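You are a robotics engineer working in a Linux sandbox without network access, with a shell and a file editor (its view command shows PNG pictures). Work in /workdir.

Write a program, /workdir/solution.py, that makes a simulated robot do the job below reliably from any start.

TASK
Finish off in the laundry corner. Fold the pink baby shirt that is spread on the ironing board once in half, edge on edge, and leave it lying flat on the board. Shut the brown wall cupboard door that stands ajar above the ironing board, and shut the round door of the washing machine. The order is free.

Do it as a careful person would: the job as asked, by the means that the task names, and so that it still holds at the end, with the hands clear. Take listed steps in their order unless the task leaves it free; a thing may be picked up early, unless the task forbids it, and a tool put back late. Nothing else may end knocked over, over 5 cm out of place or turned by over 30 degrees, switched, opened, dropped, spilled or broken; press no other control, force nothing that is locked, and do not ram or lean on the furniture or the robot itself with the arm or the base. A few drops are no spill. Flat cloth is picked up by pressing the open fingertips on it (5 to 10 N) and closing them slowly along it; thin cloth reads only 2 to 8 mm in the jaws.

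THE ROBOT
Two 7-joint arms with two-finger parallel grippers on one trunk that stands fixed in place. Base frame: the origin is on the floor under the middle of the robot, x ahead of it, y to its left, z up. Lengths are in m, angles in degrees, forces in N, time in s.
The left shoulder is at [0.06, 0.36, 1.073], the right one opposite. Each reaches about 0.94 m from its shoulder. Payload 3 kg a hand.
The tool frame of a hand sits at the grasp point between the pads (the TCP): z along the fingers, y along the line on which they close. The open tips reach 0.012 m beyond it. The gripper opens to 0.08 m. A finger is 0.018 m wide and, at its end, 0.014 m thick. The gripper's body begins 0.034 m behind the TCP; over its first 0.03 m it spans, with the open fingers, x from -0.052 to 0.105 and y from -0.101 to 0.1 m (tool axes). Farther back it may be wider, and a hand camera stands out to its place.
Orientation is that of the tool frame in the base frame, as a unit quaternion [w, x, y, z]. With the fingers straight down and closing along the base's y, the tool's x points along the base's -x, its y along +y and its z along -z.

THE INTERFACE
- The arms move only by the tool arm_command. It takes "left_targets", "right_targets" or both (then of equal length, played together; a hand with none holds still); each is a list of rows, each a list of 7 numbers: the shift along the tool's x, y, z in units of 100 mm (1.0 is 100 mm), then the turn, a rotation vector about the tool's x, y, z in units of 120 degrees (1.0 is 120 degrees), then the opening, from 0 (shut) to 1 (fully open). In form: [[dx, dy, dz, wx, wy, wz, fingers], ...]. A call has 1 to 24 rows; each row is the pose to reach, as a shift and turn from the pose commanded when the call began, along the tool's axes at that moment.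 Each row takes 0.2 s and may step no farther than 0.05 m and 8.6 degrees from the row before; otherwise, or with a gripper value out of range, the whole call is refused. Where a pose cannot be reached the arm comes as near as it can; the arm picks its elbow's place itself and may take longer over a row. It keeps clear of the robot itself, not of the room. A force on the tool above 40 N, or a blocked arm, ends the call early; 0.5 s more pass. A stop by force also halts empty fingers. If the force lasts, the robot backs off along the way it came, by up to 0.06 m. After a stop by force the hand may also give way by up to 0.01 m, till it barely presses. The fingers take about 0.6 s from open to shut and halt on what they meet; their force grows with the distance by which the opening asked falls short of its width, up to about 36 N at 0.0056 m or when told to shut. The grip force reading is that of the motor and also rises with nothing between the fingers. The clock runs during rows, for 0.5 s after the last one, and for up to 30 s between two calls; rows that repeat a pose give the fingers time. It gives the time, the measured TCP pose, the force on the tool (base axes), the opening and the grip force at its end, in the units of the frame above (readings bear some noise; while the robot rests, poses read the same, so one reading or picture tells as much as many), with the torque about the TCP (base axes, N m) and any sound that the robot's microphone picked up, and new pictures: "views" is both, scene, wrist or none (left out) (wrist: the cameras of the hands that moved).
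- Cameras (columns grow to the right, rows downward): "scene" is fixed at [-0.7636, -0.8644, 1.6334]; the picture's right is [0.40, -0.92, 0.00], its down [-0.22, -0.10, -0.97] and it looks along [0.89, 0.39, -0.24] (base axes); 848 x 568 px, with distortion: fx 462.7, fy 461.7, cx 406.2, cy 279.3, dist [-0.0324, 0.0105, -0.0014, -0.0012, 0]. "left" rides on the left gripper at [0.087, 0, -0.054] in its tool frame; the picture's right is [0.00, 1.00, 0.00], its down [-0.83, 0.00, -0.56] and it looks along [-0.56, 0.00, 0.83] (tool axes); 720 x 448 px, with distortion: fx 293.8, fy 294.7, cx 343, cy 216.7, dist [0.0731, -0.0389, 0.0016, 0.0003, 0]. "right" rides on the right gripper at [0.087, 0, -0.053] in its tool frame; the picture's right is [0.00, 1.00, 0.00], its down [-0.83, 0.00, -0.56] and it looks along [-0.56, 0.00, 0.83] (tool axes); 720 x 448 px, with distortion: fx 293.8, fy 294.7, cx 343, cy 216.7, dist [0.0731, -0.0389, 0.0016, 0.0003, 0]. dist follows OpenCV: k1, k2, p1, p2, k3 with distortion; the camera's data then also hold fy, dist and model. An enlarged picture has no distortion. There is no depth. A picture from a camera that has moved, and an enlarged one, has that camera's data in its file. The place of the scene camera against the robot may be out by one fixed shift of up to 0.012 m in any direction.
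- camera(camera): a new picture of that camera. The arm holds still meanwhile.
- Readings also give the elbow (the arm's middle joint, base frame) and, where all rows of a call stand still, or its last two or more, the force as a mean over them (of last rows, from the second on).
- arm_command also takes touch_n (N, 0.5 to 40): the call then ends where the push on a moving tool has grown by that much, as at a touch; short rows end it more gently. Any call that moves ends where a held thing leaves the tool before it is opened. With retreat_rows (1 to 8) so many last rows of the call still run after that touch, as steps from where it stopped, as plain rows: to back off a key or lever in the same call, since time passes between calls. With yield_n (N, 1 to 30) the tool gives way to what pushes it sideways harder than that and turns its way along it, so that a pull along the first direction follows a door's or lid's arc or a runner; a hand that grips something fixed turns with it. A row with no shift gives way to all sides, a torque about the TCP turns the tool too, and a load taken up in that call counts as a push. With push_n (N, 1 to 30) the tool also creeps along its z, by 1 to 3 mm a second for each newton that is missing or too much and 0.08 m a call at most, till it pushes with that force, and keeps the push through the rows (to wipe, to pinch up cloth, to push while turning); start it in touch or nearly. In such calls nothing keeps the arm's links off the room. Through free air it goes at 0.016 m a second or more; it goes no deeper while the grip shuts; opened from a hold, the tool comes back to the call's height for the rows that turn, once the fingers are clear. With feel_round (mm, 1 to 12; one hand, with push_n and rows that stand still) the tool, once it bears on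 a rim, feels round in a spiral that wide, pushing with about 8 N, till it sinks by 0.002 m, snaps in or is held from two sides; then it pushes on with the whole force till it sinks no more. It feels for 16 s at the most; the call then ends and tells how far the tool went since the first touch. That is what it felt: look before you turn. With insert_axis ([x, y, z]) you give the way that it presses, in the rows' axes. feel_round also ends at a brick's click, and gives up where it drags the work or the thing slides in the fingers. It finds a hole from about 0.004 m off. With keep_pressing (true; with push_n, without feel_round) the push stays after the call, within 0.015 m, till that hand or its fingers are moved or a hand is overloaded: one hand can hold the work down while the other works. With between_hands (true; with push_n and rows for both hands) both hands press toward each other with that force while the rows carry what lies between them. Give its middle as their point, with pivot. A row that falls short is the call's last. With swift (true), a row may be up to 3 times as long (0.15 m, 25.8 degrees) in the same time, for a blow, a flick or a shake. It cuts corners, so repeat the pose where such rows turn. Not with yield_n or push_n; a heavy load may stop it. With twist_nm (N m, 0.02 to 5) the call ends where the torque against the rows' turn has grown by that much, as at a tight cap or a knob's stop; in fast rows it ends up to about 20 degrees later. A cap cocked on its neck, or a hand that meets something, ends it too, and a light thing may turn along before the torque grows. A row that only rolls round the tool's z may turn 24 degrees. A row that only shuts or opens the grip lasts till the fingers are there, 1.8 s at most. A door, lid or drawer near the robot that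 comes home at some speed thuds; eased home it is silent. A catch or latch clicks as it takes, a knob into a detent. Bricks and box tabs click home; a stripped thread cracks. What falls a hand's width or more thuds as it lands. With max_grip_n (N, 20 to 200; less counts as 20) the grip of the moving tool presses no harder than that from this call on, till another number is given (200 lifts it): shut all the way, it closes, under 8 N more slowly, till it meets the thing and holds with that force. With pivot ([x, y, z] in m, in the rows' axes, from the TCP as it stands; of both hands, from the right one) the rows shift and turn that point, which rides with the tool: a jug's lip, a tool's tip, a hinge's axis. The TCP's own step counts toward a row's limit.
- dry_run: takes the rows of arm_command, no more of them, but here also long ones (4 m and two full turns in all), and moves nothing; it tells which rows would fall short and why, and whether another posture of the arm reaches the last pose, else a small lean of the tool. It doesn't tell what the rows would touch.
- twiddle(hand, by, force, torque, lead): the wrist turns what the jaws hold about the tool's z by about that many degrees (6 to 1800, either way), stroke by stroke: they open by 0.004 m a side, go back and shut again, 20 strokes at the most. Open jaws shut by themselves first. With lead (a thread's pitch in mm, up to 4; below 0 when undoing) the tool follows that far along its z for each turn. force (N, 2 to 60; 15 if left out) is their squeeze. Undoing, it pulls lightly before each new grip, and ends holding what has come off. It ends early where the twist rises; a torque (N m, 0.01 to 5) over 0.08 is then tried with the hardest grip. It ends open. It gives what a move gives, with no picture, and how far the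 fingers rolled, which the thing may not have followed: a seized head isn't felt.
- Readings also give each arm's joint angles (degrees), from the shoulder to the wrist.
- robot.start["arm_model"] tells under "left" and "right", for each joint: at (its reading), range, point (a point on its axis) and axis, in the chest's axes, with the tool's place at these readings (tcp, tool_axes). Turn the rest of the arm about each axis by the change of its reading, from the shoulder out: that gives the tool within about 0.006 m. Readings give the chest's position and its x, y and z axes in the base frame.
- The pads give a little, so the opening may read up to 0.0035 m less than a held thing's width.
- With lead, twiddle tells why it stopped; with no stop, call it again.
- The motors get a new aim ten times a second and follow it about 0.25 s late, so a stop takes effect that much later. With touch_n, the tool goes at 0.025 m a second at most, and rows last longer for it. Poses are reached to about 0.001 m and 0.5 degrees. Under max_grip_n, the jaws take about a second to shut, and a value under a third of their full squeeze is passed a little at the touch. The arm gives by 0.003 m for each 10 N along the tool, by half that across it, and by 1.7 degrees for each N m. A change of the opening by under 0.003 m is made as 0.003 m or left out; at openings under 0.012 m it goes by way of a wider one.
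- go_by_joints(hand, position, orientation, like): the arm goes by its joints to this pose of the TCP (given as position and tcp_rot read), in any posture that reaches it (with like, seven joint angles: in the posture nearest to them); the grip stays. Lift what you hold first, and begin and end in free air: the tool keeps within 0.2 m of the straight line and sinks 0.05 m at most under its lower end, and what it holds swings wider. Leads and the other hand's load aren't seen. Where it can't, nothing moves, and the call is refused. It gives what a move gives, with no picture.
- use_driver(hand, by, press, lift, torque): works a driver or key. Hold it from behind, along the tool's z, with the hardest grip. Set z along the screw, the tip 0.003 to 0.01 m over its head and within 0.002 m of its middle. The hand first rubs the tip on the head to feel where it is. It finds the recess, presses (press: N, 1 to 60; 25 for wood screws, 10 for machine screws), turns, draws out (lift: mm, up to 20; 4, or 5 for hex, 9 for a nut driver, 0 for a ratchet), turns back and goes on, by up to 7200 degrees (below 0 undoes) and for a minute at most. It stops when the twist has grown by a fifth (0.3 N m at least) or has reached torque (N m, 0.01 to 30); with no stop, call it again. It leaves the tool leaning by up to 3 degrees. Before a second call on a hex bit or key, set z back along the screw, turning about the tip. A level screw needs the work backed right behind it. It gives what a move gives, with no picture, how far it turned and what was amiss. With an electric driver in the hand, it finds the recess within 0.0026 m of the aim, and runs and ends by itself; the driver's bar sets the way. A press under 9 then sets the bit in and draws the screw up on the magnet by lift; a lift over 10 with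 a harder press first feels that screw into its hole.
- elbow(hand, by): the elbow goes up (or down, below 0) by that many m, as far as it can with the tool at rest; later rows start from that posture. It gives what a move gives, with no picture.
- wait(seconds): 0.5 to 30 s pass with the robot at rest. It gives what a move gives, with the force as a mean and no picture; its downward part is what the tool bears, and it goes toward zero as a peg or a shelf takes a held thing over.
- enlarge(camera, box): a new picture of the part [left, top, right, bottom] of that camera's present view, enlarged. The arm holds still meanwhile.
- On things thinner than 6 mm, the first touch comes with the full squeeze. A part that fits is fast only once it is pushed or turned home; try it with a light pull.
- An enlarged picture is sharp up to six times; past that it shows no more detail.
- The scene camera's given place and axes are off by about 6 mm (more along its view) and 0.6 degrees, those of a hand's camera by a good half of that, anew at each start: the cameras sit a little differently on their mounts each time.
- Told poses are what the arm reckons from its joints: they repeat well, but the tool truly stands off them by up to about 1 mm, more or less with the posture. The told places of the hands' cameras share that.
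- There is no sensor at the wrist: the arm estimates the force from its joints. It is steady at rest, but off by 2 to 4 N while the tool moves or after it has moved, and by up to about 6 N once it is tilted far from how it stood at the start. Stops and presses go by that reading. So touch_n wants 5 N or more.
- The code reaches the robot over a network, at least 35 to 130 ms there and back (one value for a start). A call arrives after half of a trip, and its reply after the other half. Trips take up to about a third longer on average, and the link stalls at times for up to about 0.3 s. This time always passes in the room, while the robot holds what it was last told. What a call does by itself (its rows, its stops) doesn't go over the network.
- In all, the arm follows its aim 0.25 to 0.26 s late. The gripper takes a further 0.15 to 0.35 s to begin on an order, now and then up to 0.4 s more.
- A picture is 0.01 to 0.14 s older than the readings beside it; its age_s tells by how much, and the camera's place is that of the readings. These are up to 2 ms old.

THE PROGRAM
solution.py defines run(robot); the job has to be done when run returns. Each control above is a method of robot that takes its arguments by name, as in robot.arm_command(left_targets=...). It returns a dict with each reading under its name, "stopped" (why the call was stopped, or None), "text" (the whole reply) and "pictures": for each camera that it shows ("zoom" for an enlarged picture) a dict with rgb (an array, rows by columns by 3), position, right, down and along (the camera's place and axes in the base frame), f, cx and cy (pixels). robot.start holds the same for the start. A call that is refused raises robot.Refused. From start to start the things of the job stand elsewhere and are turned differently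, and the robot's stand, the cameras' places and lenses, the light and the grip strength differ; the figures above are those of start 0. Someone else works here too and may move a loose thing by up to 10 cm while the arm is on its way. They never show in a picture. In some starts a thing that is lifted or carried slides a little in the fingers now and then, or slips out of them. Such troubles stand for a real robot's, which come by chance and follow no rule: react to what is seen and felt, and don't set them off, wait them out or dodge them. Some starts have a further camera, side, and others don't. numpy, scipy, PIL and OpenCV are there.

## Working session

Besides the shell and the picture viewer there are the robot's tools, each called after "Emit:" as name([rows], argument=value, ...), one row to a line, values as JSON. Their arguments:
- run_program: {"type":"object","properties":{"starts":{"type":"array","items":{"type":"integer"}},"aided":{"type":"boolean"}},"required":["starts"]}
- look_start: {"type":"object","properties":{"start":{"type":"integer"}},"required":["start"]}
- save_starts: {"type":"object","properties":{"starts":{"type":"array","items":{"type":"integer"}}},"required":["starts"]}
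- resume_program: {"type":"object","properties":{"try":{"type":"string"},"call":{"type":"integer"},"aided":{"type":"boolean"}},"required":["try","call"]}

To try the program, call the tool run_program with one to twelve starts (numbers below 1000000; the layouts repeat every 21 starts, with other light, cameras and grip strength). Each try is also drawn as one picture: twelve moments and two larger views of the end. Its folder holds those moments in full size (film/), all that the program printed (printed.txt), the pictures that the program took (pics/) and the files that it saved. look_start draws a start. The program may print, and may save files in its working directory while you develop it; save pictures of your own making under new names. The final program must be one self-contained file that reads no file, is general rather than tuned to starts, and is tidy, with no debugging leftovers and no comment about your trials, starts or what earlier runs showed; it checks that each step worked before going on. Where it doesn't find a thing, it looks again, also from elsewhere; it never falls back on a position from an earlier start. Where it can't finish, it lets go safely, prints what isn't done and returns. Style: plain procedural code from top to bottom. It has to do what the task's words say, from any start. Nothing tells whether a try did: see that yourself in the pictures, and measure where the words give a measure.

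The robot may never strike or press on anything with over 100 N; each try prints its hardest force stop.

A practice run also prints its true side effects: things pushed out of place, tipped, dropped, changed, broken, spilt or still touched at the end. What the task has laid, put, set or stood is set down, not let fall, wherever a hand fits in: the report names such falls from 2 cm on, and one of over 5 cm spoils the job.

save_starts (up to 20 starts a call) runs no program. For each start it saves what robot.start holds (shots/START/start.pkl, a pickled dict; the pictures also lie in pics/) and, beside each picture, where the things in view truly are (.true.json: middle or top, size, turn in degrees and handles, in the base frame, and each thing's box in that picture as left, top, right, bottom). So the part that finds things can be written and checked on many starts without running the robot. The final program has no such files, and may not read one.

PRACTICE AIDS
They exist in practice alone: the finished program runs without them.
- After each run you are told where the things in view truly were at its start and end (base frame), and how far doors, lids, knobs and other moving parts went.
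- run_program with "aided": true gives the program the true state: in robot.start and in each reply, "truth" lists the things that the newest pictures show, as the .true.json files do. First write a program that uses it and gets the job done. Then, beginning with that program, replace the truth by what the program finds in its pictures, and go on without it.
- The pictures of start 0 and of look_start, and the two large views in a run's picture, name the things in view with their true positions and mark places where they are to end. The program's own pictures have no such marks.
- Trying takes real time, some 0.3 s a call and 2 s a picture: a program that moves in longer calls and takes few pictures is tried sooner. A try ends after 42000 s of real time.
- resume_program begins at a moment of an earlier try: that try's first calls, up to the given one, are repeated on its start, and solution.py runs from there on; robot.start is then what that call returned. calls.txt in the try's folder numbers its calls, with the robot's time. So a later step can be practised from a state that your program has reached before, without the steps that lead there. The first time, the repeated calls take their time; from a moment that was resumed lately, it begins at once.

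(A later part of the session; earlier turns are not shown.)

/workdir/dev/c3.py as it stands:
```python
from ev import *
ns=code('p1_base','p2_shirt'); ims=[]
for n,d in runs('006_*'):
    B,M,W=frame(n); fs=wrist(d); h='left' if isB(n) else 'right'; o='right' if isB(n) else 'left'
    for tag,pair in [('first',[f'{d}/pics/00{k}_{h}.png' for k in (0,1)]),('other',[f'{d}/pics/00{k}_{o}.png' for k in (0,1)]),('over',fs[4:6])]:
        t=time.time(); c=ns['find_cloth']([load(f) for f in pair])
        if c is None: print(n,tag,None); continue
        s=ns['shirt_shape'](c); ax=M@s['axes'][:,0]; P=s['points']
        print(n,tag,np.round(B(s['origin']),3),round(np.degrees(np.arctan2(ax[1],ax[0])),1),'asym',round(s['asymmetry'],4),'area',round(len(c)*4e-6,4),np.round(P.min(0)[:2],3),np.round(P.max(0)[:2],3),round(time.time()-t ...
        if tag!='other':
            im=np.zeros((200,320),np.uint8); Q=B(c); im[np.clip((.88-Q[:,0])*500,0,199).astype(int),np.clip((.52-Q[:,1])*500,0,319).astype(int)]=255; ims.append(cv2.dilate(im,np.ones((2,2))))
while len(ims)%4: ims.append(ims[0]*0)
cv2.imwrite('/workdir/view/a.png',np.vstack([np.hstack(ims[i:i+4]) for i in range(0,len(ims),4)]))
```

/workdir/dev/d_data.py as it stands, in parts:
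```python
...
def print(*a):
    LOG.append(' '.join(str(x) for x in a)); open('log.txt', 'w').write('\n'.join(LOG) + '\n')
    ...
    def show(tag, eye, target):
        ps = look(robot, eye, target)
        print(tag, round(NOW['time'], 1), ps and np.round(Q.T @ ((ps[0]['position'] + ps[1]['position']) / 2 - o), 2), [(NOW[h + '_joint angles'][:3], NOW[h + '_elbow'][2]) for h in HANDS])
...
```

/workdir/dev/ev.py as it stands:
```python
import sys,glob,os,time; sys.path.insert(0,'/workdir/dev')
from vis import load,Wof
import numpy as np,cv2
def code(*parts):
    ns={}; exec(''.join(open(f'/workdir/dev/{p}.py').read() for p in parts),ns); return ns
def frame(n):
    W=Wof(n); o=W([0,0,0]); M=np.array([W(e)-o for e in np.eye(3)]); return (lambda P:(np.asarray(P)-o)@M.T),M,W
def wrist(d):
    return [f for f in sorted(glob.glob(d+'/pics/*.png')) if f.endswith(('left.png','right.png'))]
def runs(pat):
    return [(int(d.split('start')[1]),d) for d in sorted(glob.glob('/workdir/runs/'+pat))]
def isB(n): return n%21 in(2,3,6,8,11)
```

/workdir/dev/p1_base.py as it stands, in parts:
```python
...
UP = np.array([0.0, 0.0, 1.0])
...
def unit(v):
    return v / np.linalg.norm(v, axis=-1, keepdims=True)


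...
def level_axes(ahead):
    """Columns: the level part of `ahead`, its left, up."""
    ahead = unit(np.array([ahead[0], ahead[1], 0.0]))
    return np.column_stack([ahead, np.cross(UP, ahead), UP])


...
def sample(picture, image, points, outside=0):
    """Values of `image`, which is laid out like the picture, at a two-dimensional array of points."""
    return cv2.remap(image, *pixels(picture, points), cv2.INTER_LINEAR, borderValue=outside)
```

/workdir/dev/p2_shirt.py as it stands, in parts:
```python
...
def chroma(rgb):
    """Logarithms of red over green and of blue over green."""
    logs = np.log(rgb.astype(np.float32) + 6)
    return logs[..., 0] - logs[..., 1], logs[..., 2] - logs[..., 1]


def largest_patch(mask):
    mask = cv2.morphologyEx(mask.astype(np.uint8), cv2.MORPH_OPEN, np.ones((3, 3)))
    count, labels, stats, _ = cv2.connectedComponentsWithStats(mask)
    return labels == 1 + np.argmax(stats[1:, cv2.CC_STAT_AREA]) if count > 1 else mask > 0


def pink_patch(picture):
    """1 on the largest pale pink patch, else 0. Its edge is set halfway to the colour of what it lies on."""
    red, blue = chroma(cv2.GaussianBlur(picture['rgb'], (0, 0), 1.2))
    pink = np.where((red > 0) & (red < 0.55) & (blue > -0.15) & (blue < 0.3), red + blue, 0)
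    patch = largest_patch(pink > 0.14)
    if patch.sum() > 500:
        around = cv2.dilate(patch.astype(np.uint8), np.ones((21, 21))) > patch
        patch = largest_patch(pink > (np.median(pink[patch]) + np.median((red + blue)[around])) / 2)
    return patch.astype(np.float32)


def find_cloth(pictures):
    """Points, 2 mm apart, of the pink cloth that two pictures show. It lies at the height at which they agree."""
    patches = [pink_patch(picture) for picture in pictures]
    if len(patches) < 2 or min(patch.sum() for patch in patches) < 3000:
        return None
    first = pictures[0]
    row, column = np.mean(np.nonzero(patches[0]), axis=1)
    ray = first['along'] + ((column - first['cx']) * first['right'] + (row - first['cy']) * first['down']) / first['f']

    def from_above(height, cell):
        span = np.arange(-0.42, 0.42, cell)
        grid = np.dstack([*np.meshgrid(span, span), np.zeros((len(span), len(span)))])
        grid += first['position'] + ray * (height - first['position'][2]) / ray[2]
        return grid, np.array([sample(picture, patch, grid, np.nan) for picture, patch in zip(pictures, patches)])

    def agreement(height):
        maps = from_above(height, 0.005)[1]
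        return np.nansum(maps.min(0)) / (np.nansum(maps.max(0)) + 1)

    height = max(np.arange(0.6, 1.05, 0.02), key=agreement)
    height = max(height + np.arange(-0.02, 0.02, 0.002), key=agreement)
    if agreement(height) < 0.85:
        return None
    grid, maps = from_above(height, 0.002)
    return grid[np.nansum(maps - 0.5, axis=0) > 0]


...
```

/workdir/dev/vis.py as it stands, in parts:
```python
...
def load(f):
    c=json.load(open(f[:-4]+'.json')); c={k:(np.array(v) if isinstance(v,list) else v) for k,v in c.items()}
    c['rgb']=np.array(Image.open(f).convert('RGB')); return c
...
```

View /workdir/view/a.png

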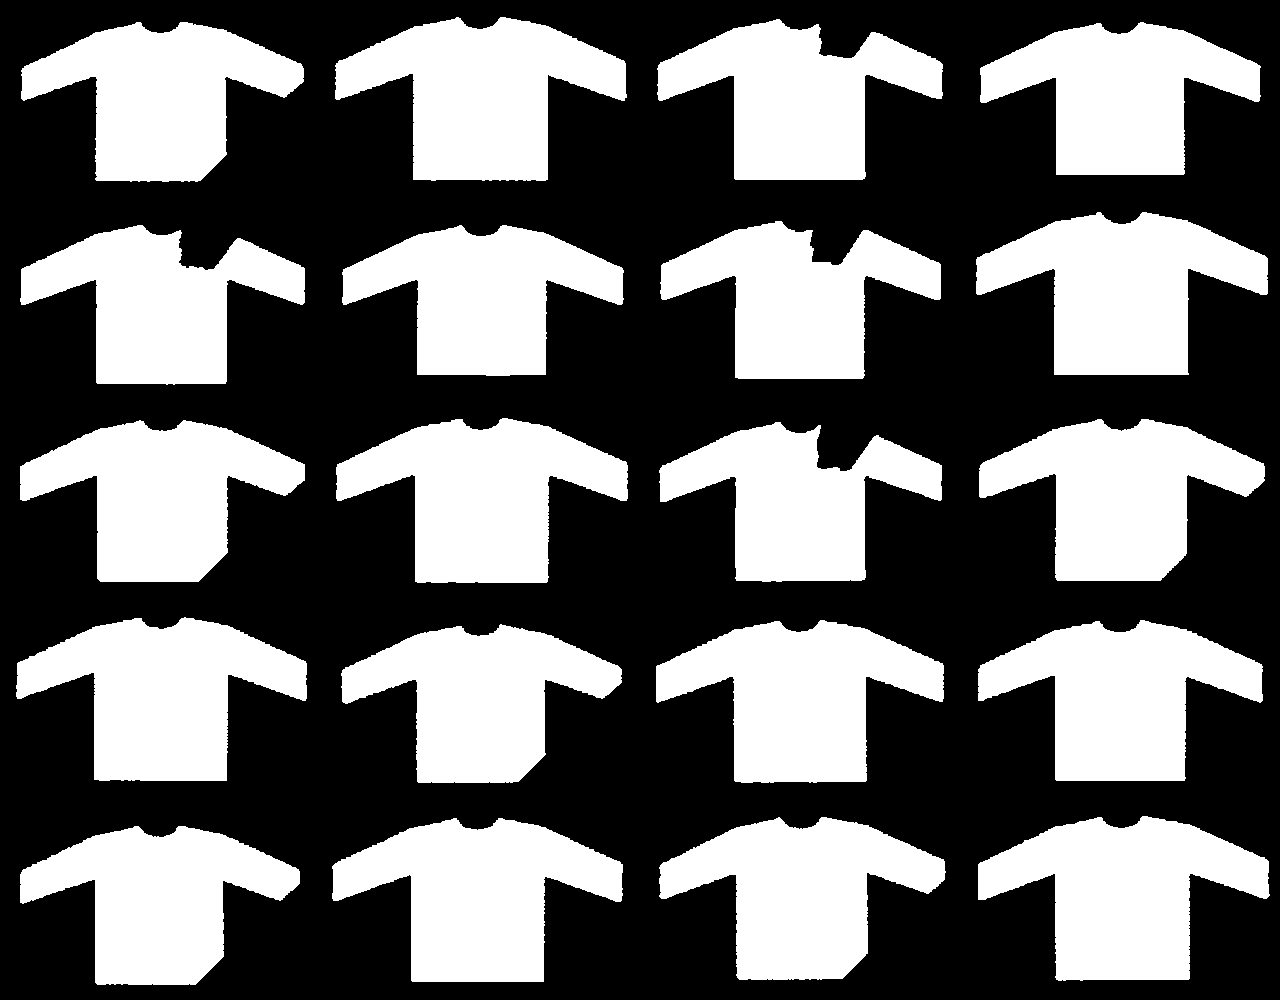

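```bash
cd /workdir/dev; cat > c4.py <<'E'
from ev import *
ns=code('p1_base','p2_shirt'); rows=[]
for f in ['29/pics/000_left','29/pics/001_left','32/pics/002_left','40/pics/001_right']:
    c=load(f'/workdir/runs/006_start{f}.png'); r,b=ns['chroma'](cv2.GaussianBlur(c['rgb'],(0,0),1.2))
    g=lambda a:cv2.cvtColor(np.clip(a,0,255).astype(np.uint8),cv2.COLOR_GRAY2RGB)
    rows.append(np.hstack([c['rgb'],g((r+b)*600+60),g(ns['pink_patch'](c)*255)]))
    print(f,np.round(np.median((r+b)[:300]),2),np.round(np.median(r),2),np.round(np.median(b),2))
cv2.imwrite('/workdir/view/a.png',cv2.resize(np.vstack(rows),None,fx=.6,fy=.6,interpolation=cv2.INTER_AREA)[...,::-1])
E
python3 c4.py
```

```text
29/pics/000_left -0.02 0.02 -0.04
29/pics/001_left -0.03 0.04 -0.04
32/pics/002_left -0.03 -0.01 -0.04
40/pics/001_right -0.04 0.08 -0.08
```

View /workdir/view/a.png

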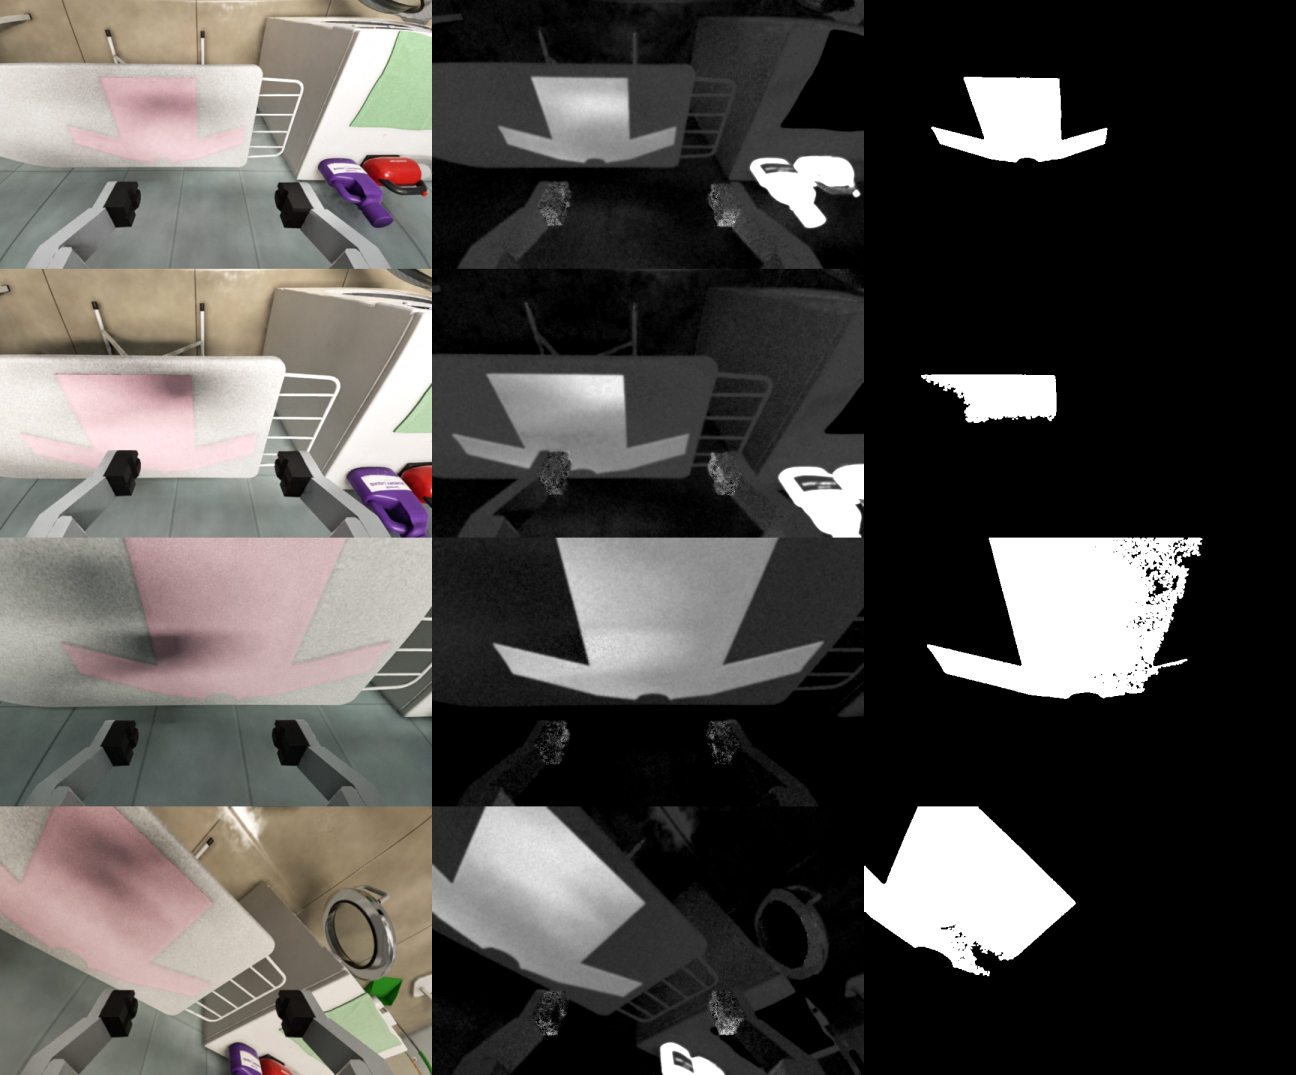

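```bash
cd /workdir/dev; python3 - <<'E'
s=open('p2_shirt.py').read()
s=s.replace('''    """Logarithms of red over green and of blue over green."""
    logs = np.log(rgb.astype(np.float32) + 6)
''','''    """Logarithms of red over green and of blue over green, with the cameras' flattening of bright tones undone."""
    rgb = rgb.astype(np.float32)
    logs = np.log((rgb + 6) / (280 - rgb))
''')
s=s.replace("(red > 0) & (red < 0.55) & (blue > -0.15) & (blue < 0.3)","(red < 1) & (blue > -0.35) & (blue < 0.5)").replace("pink > 0.14","pink > 0.27")
s=s.replace("red, blue = chroma(cv2.GaussianBlur(picture['rgb'], (0, 0), 1.2))","red, blue = chroma(cv2.GaussianBlur(picture['rgb'].astype(np.float32), (0, 0), 1.2))")
open('p2_shirt.py','w').write(s)
E
cat > c5.py <<'E'
from ev import *
ns=code('p1_base','p2_shirt')
L=[(n,f"/workdir/shots/{n}/pics/000_{'left' if isB(n) else 'right'}.png") for n in range(21)]
for n,d in runs('006_*'): L+=[(n,f"{d}/pics/001_{'left' if isB(n) else 'right'}.png"),(n,wrist(d)[4])]
out=[]
for n,f in L:
    c=load(f); r,b=ns['chroma'](cv2.GaussianBlur(c['rgb'].astype(np.float32),(0,0),1.2)); B,M,W=frame(n)
    ins=np.array([[W([x,y,.881]) for x in np.linspace(.55,.75,20) for y in np.linspace(.1,.3,20)]+[W([.73,y,.881]) for y in (-.05,-.03,.43,.45)]])
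    outs=np.array([[W([x,y,.881]) for x in np.linspace(.53,.65,20) for y in (-.05,0,.04,.36,.4,.45)]])
    S=lambda a,P:ns['sample'](c,a,P,np.nan)
    out.append([*np.nanpercentile(S(r+b,ins),[2,98]),*np.nanpercentile(S(r+b,outs),[2,98]),*np.nanpercentile(S(r,ins),[2,98]),*np.nanpercentile(S(b,ins),[2,98])])
out=np.array(out); print('m in lo,hi; m out lo,hi; r; b'); print(np.round(out.min(0),2)); print(np.round(np.median(out,0),2)); print(np.round(out.max(0),2))
E
python3 c5.py; python3 c3.py | grep -v "other"
```

```text
m in lo,hi; m out lo,hi; r; b
[ 0.03  0.42 -0.39 -0.14  0.09  0.19 -0.1  -0.04]
[ 0.44  0.53 -0.07 -0.03  0.37  0.45  0.06  0.09]
[0.71 0.92 0.13 0.26 0.71 0.84 0.3  0.34]
21 first [0.522 0.203 0.884] 0.0 asym 0.0006 area 0.1015 [-0.004 -0.287] [0.314 0.277] 0.2
21 over [0.522 0.201 0.88 ] 0.0 asym 0.0004 area 0.1065 [-0.002 -0.287] [0.319 0.286] 0.2
23 first [0.523 0.202 0.884] 0.0 asym 0.0011 area 0.0989 [ 0.    -0.284] [0.316 0.282] 0.2
23 over [0.533 0.2   0.884] -0.2 asym 0.0007 area 0.1018 [-0.001 -0.283] [0.306 0.285] 0.2
24 first [0.517 0.197 0.884] -0.2 asym 0.0018 area 0.0964 [-0.001 -0.284] [0.313 0.282] 0.2
24 over [0.533 0.197 0.886] 0.0 asym 0.0004 area 0.0975 [ 0.   -0.28] [0.296 0.28 ] 0.3
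27 first [0.525 0.199 0.882] 0.0 asym 0.0016 area 0.0952 [ 0.   -0.28] [0.312 0.28 ] 0.3
27 over [0.535 0.199 0.872] -0.2 asym 0.0007 area 0.1076 [-0.002 -0.288] [0.317 0.288] 0.3
29 first [0.521 0.204 0.88 ] -1.0 asym 0.0022 area 0.0944 [-0.002 -0.283] [0.313 0.283] 0.3
29 over [0.535 0.201 0.87 ] 0.0 asym 0.0005 area 0.1089 [-0.002 -0.293] [0.314 0.295] 0.3
31 first [0.522 0.2   0.886] 0.0 asym 0.0006 area 0.1034 [-0.002 -0.288] [0.317 0.28 ] 0.2
31 over [0.518 0.198 0.882] 0.0 asym 0.0004 area 0.1075 [-0.001 -0.287] [0.322 0.287] 0.2
32 first [0.522 0.201 0.882] 0.0 asym 0.0013 area 0.0957 [-0.002 -0.283] [0.314 0.281] 0.3
32 over [0.534 0.198 0.878] 0.6 asym 0.0007 area 0.1034 [-0.002 -0.287] [0.308 0.286] 0.3
34 first [0.523 0.198 0.88 ] 0.0 asym 0.0005 area 0.1039 [-0.004 -0.284] [0.317 0.286] 0.3
34 over [0.522 0.201 0.878] -0.1 asym 0.0005 area 0.1073 [-0.002 -0.29 ] [0.32  0.284] 0.3
36 first [0.52  0.198 0.884] 0.0 asym 0.0005 area 0.1004 [-0.002 -0.279] [0.313 0.281] 0.3
36 over [0.52  0.2   0.876] 0.0 asym 0.0003 area 0.1066 [-0.002 -0.286] [0.319 0.287] 0.3
40 first [0.522 0.2   0.878] 0.0 asym 0.0007 area 0.104 [-0.002 -0.283] [0.319 0.286] 0.3
40 over [0.522 0.201 0.876] 0.0 asym 0.0005 area 0.108 [-0.002 -0.287] [0.322 0.289] 0.3
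49 first [0.517 0.205 0.888] 0.1 asym 0.0008 area 0.0997 [-0.004 -0.281] [0.31  0.279] 0.3
49 over [0.521 0.205 0.876] -0.1 asym 0.0004 area 0.1093 [-0.002 -0.287] [0.323 0.293] 0.3
58 first [0.527 0.198 0.878] 1.5 asym 0.0009 area 0.1048 [-0.004 -0.291] [0.32  0.279] 0.3
58 over [0.523 0.194 0.876] 0.5 asym 0.0008 area 0.1069 [-0.002 -0.287] [0.319 0.286] 0.3
```

```bash
cd /workdir/dev; python3 - <<'E'
s=open('c5.py').read()
s=s.replace("out.append([*np.nanpercentile(S(r+b,ins),[2,98]),*np.nanpercentile(S(r+b,outs),[2,98]),*np.nanpercentile(S(r,ins),[2,98]),*np.nanpercentile(S(b,ins),[2,98])])",
"m=r+b-np.percentile(r+b,35); t=r-b-np.median(r-b); out.append([*np.nanpercentile(S(m,ins),[5,50,98]),*np.nanpercentile(S(m,outs),[2,50,98]),*np.nanpercentile(S(t,ins),[5,98]),*np.nanpercentile(S(r-b,ins),[5,98])])")
s=s.replace("out=[]","for n in (0,1,4,5,7,13): L+=[(n,wrist(f'/workdir/runs/005_start{n}')[k]) for k in (2,3)]\nout=[]").replace("print(np.round(out.min(0),2)); print(np.round(np.median(out,0),2)); print(np.round(out.max(0),2))","[print(np.round(f(out[:45],axis=0),2),np.round(f(out[45:],axis=0),2)) for f in (np.nanmin,np.nanmedian,np.nanmax)]; print([(L[i][1][9:],np.round(out[i,:6],2)) for i in np.argsort(out[:45,0]-out[:45,5])[:4]])")
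open('c5.py','w').write(s)
E
python3 c5.py 2>/dev/null
```

```text
m in lo,hi; m out lo,hi; r; b
[ 0.47  0.51  0.55 -0.1   0.    0.03  0.07  0.18 -0.19 -0.11] [ 0.08  0.24  0.33 -0.01  0.01  0.02 -0.28  0.1  -0.72 -0.2 ]
[0.57 0.62 0.65 0.06 0.08 0.1  0.22 0.3  0.3  0.38] [ 0.15  0.33  0.43  0.01  0.04  0.06 -0.02  0.2  -0.02  0.19]
[0.82 0.94 1.03 0.1  0.18 0.23 0.35 0.51 0.7  0.79] [0.24 0.4  0.56 0.05 0.14 0.19 0.08 0.33 0.24 0.4 ]
[('runs/006_start21/pics/001_right.png', array([0.47, 0.53, 0.57, 0.07, 0.08, 0.09])), ('runs/006_start24/pics/001_left.png', array([0.48, 0.52, 0.56, 0.07, 0.09, 0.1 ])), ('shots/20/pics/000_right.png', array([0.55, 0.59, 0.62, 0.1 , 0.14, 0.16])), ('runs/006_start32/pics/001_left.png', array([0.48, 0.53, 0.58, 0.06, 0.08, 0.09]))]
```

```bash
cd /workdir/dev; python3 - <<'E'
s=open('p2_shirt.py').read()
a=s.index('def pink_patch'); b=s.index('def find_cloth')
s=s[:a]+'''def pinkness(picture):
    """High on pale pink, about 0 on grey, whatever the colour cast."""
    red, blue = chroma(cv2.GaussianBlur(picture['rgb'].astype(np.float32), (0, 0), 1.2))
    pink, warm = red + blue - np.percentile(red + blue, 35), red - blue - np.median(red - blue)
    return np.where((pink < 1.5) & (warm > -0.4) & (warm < 0.9), pink, 0).astype(np.float32)


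def pink_patch(picture):
    """1 on the largest pink patch, else 0. Its edge is set halfway to the colour of what it lies on."""
    pink = pinkness(picture)
    patch = largest_patch(pink > 0.33)
    around = cv2.dilate(patch.astype(np.uint8), np.ones((21, 21))) > patch
    if around.any():
        patch = largest_patch(pink > (np.median(pink[patch]) + np.median(pink[around])) / 2)
    return patch.astype(np.float32)


'''+s[b:]
open('p2_shirt.py','w').write(s)
E
python3 c3.py | grep -v "other" | awk '{printf "%s %s %s %s %s %s | ", $1,$2,$3,$4,$5,$6} END{print ""}'
cat > p3_cup.py <<'E'

# ---------------------------------------------------------------- finding the cupboard door

def depth_points(first, second):
    """Places and colours of what two pictures taken side by side both show."""
    base = np.linalg.norm(second['position'] - first['position'])
    right = (second['position'] - first['position']) / base
    down = unit(np.cross(first['along'], right))
    column, row = np.meshgrid(np.arange(-436, 340), np.arange(-220, 220))
    rays = np.cross(right, down) + (column[..., None] * right + row[..., None] * down) / first['f']
    images = [sample(picture, picture['rgb'], picture['position'] + rays) for picture in (first, second)]
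    matcher = cv2.StereoSGBM_create(0, 96, 7, P1=1200, P2=4700, disp12MaxDiff=1, uniquenessRatio=15,
                                    speckleWindowSize=200, speckleRange=1)
    disparity = matcher.compute(*images) / 16
    found = disparity > 10
    return first['position'] + rays[found] * (first['f'] * base / disparity[found])[:, None], images[0][found]


def longest_line(points):
    """A point and the direction of the level line along which upright faces stretch farthest, seen from above."""
    cubes = np.unique(np.floor(points / (0.01, 0.01, 0.02)), axis=0)
    cells, heights = np.unique(cubes[:, :2], axis=0, return_counts=True)
    cells, weights = (cells + 0.5) * 0.01, np.minimum(heights, 6)
    best = 0, None, None
    for angle in np.radians(np.arange(180)):
        normal = np.array([np.cos(angle), np.sin(angle)])
        offsets = cells @ normal
        votes = np.convolve(np.bincount(((offsets - offsets.min()) / 0.005).astype(int), weights), np.ones(3))
        if votes.max() > best[0]:
            best = votes.max(), normal, offsets.min() + 0.005 * (votes.argmax() - 0.5)
    _, normal, offset = best
    for _ in range(3):
        on = np.abs(points[:, :2] @ normal - offset) < 0.012
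        middle = points[on].mean(0)
        normal = np.linalg.eigh(np.cov(points[on, :2].T))[1][:, 0]
        offset = middle[:2] @ normal
    return middle, np.array([*normal, 0.0]), points[on]


def find_cupboard(pictures, above):
    """The front of the brown cupboards higher than `above`, and the door that stands out of it (angle 0 if none)."""
    if not pictures:
        return None
    points, colours = depth_points(*pictures)
    red, blue = chroma(colours)
    eye = pictures[0]['position']
    points = points[(red > 0.4) & (red - blue > 0.6) & (colours[:, 0] > 40) & (points[:, 2] > above)
                    & (np.linalg.norm(points - eye, axis=1) < 1.1)]
    if len(points) < 5000:
        return None
    middle, normal, front = longest_line(points)
    axes = level_axes(normal * np.sign((middle - eye) @ normal))
    middle[2] = np.percentile(front[:, 2], 1)
    cupboard = {'origin': middle, 'axes': axes, 'angle': 0}
    proud = points[(points - middle) @ axes[:, 0] < -0.02]
    if len(proud) < 1500:
        return cupboard
    spot, normal, door = longest_line(proud)
    along = np.cross(UP, normal)
    along *= -np.sign(along @ axes[:, 0])
    hinge = spot - along * ((spot - middle) @ axes[:, 0]) / (along @ axes[:, 0])
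    hinge[2] = np.percentile(door[:, 2], 1)
    side = np.sign(along @ axes[:, 1])
    return dict(cupboard, origin=hinge, side=side, angle=np.degrees(np.arccos(side * along @ axes[:, 1])),
                width=np.percentile((door - hinge) @ along, 99), stats=(len(points), len(front), len(proud), len(door), np.percentile((door - hinge) @ along, 1)))

E
cat > c6.py <<'E'
from ev import *
ns=code('p1_base','p2_shirt','p3_cup'); ims=[]
for n,d in runs('006_*'):
    B,M,W=frame(n); fs=wrist(d)
    for k in ((6,8,10) if isB(n) else (6,8)):
        ps=[load(f) for f in fs[k:k+2]]; t=time.time(); c=ns['find_cupboard'](ps,1.2)
        if c is None: print(n,k,None); continue
        ax=M@c['axes'][:,0]; print(n,k,np.round(B(c['origin']),3),round(np.degrees(np.arctan2(ax[1],ax[0])),1),'ang',round(c['angle'],1),'w',round(c.get('width',0),3),np.round(c.get('stats',0),2).tolist(),round(time.time()-t,1))
        if n in(21,23,34,29):
            P,C=ns['depth_points'](*ps); r,b=ns['chroma'](C); Q=B(P[(r>.4)&(r-b>.6)&(C[:,0]>40)])
            H=np.histogram2d(1-Q[:,0],1.1-Q[:,1],(200,450),((0,.7),(0,1.575)))[0]; ims.append(np.clip(H*6,0,255).astype(np.uint8))
while len(ims)%3: ims.append(ims[0]*0)
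cv2.imwrite('/workdir/view/a.png',np.vstack([np.hstack(ims[i:i+3]) for i in range(0,len(ims),3)]))
E
python3 c6.py
```

```text
21 first [0.522 0.203 0.884] 0.0 | 21 over [0.522 0.201 0.88 ] | 23 first [0.523 0.201 0.884] 0.0 | 23 over [0.533 0.2 0.884] -0.2 | 24 first [0.517 0.198 0.884] -0.2 | 24 over [0.533 0.197 0.886] 0.0 | 27 first [0.525 0.2 0.882] 0.0 | 27 over [0.533 0.198 0.878] 0.2 | 29 first [0.521 0.204 0.88 ] | 29 over [0.535 0.201 0.87 ] | 31 first [0.522 0.197 0.888] 0.7 | 31 over [0.518 0.198 0.882] 0.0 | 32 first [0.522 0.2 0.882] 0.0 | 32 over [0.534 0.199 0.88 ] | 34 first [0.523 0.201 0.88 ] | 34 over [0.522 0.201 0.878] -0.1 | 36 first [0.52 0.198 0.884] 0.0 | 36 over [0.52 0.2 0.876] 0.0 | 40 first [0.522 0.2 0.878] 0.0 | 40 over [0.522 0.2 0.876] 0.0 | 49 first [0.517 0.205 0.888] 0.1 | 49 over [0.521 0.204 0.876] 0.0 | 58 first [0.527 0.198 0.878] 1.5 | 58 over [0.523 0.194 0.876] 0.5 | 
21 6 [0.639 0.491 1.506] 0.5 ang 24.6 w 0.394 [58667.0, 28247.0, 20303.0, 17631.0, 0.06] 0.3
21 8 [0.642 0.468 1.505] 0.8 ang 25.8 w 0.385 [53808.0, 14697.0, 26656.0, 16292.0, 0.05] 0.2
23 6 [0.642 0.466 1.512] -0.2 ang 24.7 w 0.385 [93721.0, 64360.0, 19495.0, 17345.0, 0.04] 0.3
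23 8 [0.644 0.483 1.513] 0.5 ang 24.9 w 0.382 [66956.0, 23471.0, 32984.0, 30997.0, 0.05] 0.3
23 10 [0.648 0.464 1.518] -1.6 ang 24.0 w 0.394 [47895.0, 29766.0, 8156.0, 6751.0, 0.04] 0.2
24 6 [0.648 0.471 1.509] -0.4 ang 25.3 w 0.388 [86158.0, 63679.0, 17652.0, 16535.0, 0.05] 0.3
24 8 [0.641 0.469 1.517] 0.1 ang 25.5 w 0.373 [59640.0, 24187.0, 28663.0, 27041.0, 0.04] 0.3
24 10 [0.643 0.466 1.508] -0.6 ang 24.5 w 0.393 [35581.0, 26220.0, 6584.0, 4643.0, 0.05] 0.2
27 6 [ 1.476 45.229  1.537] -1.0 ang 0.0 w 45.424 [82324.0, 48597.0, 16399.0, 6109.0, 44.78] 0.3
27 8 [0.663 0.475 1.529] 0.7 ang 25.6 w 0.396 [58714.0, 23867.0, 30515.0, 28825.0, 0.04] 0.3
27 10 [0.656 0.465 1.518] -1.9 ang 23.7 w 0.393 [42294.0, 26407.0, 7665.0, 6362.0, 0.04] 0.2
29 6 [0.648 0.48  1.507] 0.3 ang 24.8 w 0.4 [72870.0, 52066.0, 15405.0, 13668.0, 0.05] 0.3
29 8 [0.648 0.477 1.514] 0.3 ang 24.4 w 0.382 [68976.0, 29955.0, 30552.0, 28762.0, 0.04] 0.3
29 10 [0.65  0.474 1.512] -0.5 ang 24.4 w 0.398 [52128.0, 37228.0, 8611.0, 5962.0, 0.05] 0.3
31 6 [0.654 0.479 1.521] 0.3 ang 24.7 w 0.392 [57849.0, 32722.0, 19663.0, 17257.0, 0.05] 0.2
31 8 [0.653 0.472 1.523] 0.3 ang 24.7 w 0.387 [51093.0, 22048.0, 24884.0, 22138.0, 0.04] 0.3
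32 6 [0.651 0.474 1.515] -0.1 ang 24.8 w 0.39 [95418.0, 65702.0, 21472.0, 19366.0, 0.04] 0.3
32 8 [0.648 0.472 1.517] 0.4 ang 25.3 w 0.381 [57992.0, 24264.0, 29624.0, 28292.0, 0.04] 0.2
32 10 [0.654 0.481 1.516] -0.2 ang 24.6 w 0.4 [43979.0, 28226.0, 8225.0, 6720.0, 0.04] 0.2
34 6 [0.647 0.475 1.516] -0.3 ang 25.0 w 0.391 [52871.0, 29124.0, 16527.0, 14051.0, 0.04] 0.2
34 8 [0.641 0.472 1.513] 0.0 ang 24.8 w 0.38 [48929.0, 22587.0, 21915.0, 19567.0, 0.05] 0.2
36 6 [0.658 0.495 1.506] -0.8 ang 25.0 w 0.41 [70925.0, 22602.0, 36657.0, 21233.0, 0.05] 0.3
36 8 [0.674 4.71  1.509] 0.1 ang 0.4 w 4.863 [58084.0, 9877.0, 37399.0, 10747.0, 3.96] 0.3
40 6 [0.633 0.447 1.508] 0.7 ang 26.1 w 0.358 [60212.0, 30352.0, 18104.0, 16106.0, 0.04] 0.2
40 8 [0.644 0.473 1.508] -0.2 ang 24.7 w 0.387 [51219.0, 22611.0, 23503.0, 20437.0, 0.05] 0.2
49 6 [0.624 0.466 1.513] -0.4 ang 25.3 w 0.372 [69213.0, 37303.0, 24067.0, 20718.0, 0.05] 0.3
49 8 [0.601 0.416 1.5  ] 0.4 ang 28.1 w 0.328 [52456.0, 16351.0, 22524.0, 13645.0, 0.05] 0.2
58 6 [0.643 0.488 1.512] -0.8 ang 24.3 w 0.402 [68430.0, 30756.0, 26429.0, 20308.0, 0.05] 0.2
58 8 [0.644 0.472 1.522] 0.3 ang 25.4 w 0.393 [49279.0, 22132.0, 22537.0, 20013.0, 0.05] 0.2
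```

View /workdir/view/a.png

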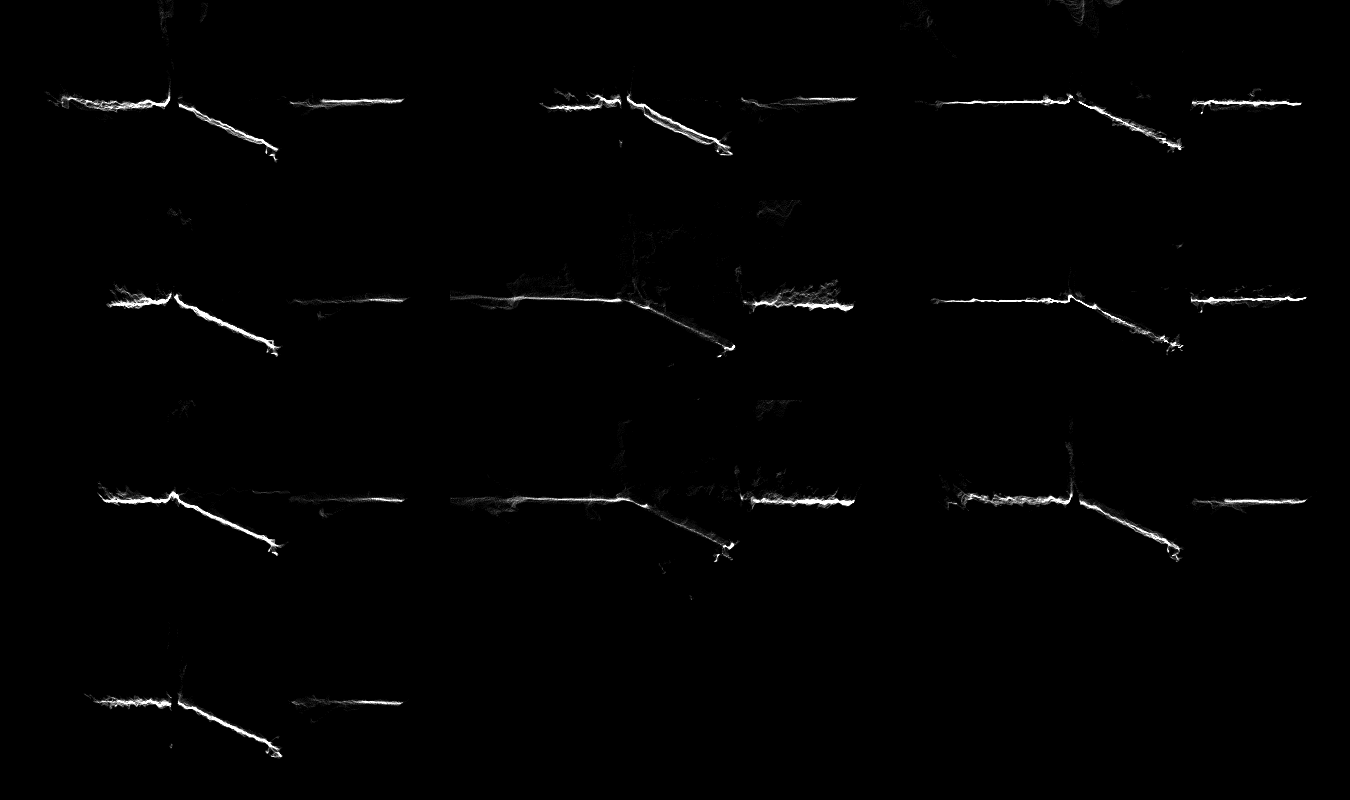

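```bash
cd /workdir/dev; cat ../runs/006_start49/pics/010_left.json | tr -d ' \n' | cut -c1-600; echo; for n in 49 36 27 32 34; do for f in $(ls ../runs/006_start$n/pics/*_left.json | sed -n 3,6p); do grep -o '"age_s": *[0-9.]*' $f | tr '\n' ' '; done; echo; done
cat > p4_wash.py <<'E'

# ---------------------------------------------------------------- finding the washing machine

def ring_score(pictures, band):
    """A measure for upright circles (x, y, z, heading, radius): how much of each is darker inside than outside."""
    lights = [cv2.GaussianBlur(np.log(picture['rgb'].mean(2, dtype=np.float32) + 10), (0, 0), 0.6 + 80 * band)
              for picture in pictures]
    for picture, light in zip(pictures, lights):
        light[int(picture['cy'] + 0.26 * picture['fy']):] = np.nan  # the fingers show there
    around = np.linspace(0, 2 * np.pi, 36, endpoint=False)

    def score(rings):
        facing = np.column_stack([np.cos(rings[:, 3]), np.sin(rings[:, 3]), np.zeros(len(rings))])
        spokes = np.cos(around)[:, None] * np.cross(UP, facing)[:, None] + np.sin(around)[:, None] * UP
        inner, outer = (rings[:, None, :3] + spokes * (rings[:, 4, None, None] + d) for d in (-band, band))
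        total = 0
        for picture, light in zip(pictures, lights):
            rise = sample(picture, light, outer, np.nan) - sample(picture, light, inner, np.nan)
            frontal = np.sum(facing * unit(picture['position'] - rings[:, :3]), 1)
            total += np.nan_to_num(np.tanh(rise / 0.3)).mean(1) * np.clip((frontal - 0.1) / 0.15, 0, 1)
        return total / len(pictures)
    return score


def best_ring(pictures, rings, spread, bands):
    """Keeps the best of the guessed circles and scatters new ones round them, ever closer."""
    random = np.random.default_rng(0)
    for band in bands:
        score = ring_score(pictures, band)
        for keep in (60, 30, 15):
            scores = np.concatenate([score(part) for part in np.array_split(rings, len(rings) // 5000 + 1)])
            best = rings[np.argsort(-scores)[:keep]]
            rings = np.repeat(best, 1500 // keep, axis=0)
            rings += random.normal(size=rings.shape) * spread * (1, 1, 1, 5, 0.4)
            rings[:, :3] += unit(rings[:, :3] - pictures[0]['position']) * random.normal(size=(len(rings), 1)) * spread
            rings[:, 4] = np.clip(rings[:, 4], 0.13, 0.2)
            rings = np.vstack([best, rings])
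            spread *= 0.75
    return best[0], scores.max()


def find_drum(pictures):
    """The dark round opening of the machine, wherever it shows in the pictures."""
    first = pictures[-1]
    across, down, far, heading = np.random.default_rng(0).uniform((-1, -0.7, 0.5, -1.4), (1, 0.25, 1.3, 1.4), (250000, 4)).T
    rays = unit(first['along'] + np.outer(across, first['right']) + np.outer(down, first['down']))
    heading += np.arctan2(-rays[:, 1], -rays[:, 0])
    rings = np.column_stack([first['position'] + far[:, None] * rays, heading, np.full(len(rays), 0.16)])
    return best_ring(pictures, rings[(rings[:, 2] > 0.3) & (rings[:, 2] < 0.65)], 0.025, (0.03, 0.016, 0.008))

E
cat > c7.py <<'E'
from ev import *
ns=code('p1_base','p2_shirt','p4_wash')
for n,d in runs('006_*')[:int(sys.argv[1])]:
    B,M,W=frame(n); fs=wrist(d); k=12 if isB(n) else 10; line=f'{n} '
    for tag,pair in [('L0',fs[0:3:2]),('R0',fs[1:4:2]),('outL',fs[k:k+2]),('outR',fs[k+2:k+4]),('outF',fs[k+4:k+6])]:
        t=time.time(); r,s=ns['find_drum']([load(f) for f in pair]); ax=M@[np.cos(r[3]),np.sin(r[3]),0]
        line+=f"| {tag} {s:.2f} {np.round(B(r[:3]),2).tolist()} {np.degrees(np.arctan2(-ax[1],-ax[0])):.0f} {r[4]:.2f} "
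    print(line,round(time.time()-t,1))
E
python3 c7.py 6
```

```text
"age_s": 0.099 "age_s": 0.102 "age_s": 0.109 "age_s": 0.102 
"age_s": 0.126 "age_s": 0.126 "age_s": 0.124 "age_s": 0.134 
"age_s": 0.127 "age_s": 0.122 "age_s": 0.108 "age_s": 0.126 
"age_s": 0.045 "age_s": 0.024 "age_s": 0.023 "age_s": 0.026 
"age_s": 0.035 "age_s": 0.037 "age_s": 0.052 "age_s": 0.037 
21 | L0 0.75 [0.42, 1.04, 0.46] 1 0.17 | R0 0.95 [0.28, 1.07, 0.43] 149 0.17 | outL 0.90 [0.25, 1.08, 0.46] -31 0.17 | outR 0.20 [0.88, -0.34, 0.7] -5 0.13 | outF 0.72 [0.29, 1.08, 0.43] 149 0.18  1.3
23 | L0 0.34 [0.54, 0.65, 0.39] 100 0.14 | R0 0.32 [0.92, -0.76, 0.67] 12 0.13 | outL 0.57 [0.5, 1.63, 0.47] 15 0.14 | outR 0.45 [0.43, -1.09, 0.3] -7 0.15 | outF 0.50 [0.65, 0.11, 0.4] -12 0.14  0.8
24 | L0 0.37 [0.7, 0.68, 0.73] 17 0.13 | R0 0.31 [0.9, -0.76, 0.67] 13 0.13 | outL 0.56 [0.55, 1.76, 0.35] 4 0.14 | outR 0.48 [0.37, -1.07, 0.41] -2 0.13 | outF 0.47 [0.63, 0.1, 0.43] -13 0.13  0.9
27 | L0 0.43 [0.7, 0.67, 0.73] 21 0.13 | R0 0.30 [0.86, -0.72, 0.69] 22 0.14 | outL 0.79 [0.4, 1.01, 0.5] 0 0.15 | outR 0.45 [0.5, -0.63, 0.48] 5 0.13 | outF 0.53 [0.62, 0.1, 0.5] -17 0.13  0.8
29 | L0 0.38 [0.7, 0.68, 0.73] 16 0.13 | R0 0.27 [0.74, -0.78, 0.28] -6 0.13 | outL 0.80 [0.38, 1.01, 0.52] -1 0.15 | outR 0.42 [0.5, -0.63, 0.48] 1 0.13 | outF 0.47 [0.63, 0.1, 0.43] -13 0.13  0.8
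31 | L0 0.76 [0.41, 1.04, 0.48] 0 0.16 | R0 0.94 [0.29, 1.04, 0.47] 150 0.17 | outL 0.86 [0.26, 1.09, 0.44] -30 0.17 | outR 0.21 [0.84, -0.32, 0.74] -2 0.13 | outF 0.61 [0.43, 1.04, 0.44] 2 0.16  0.8cat: ../runs/006_start49/pics/010_left.json: No such file or directory
```

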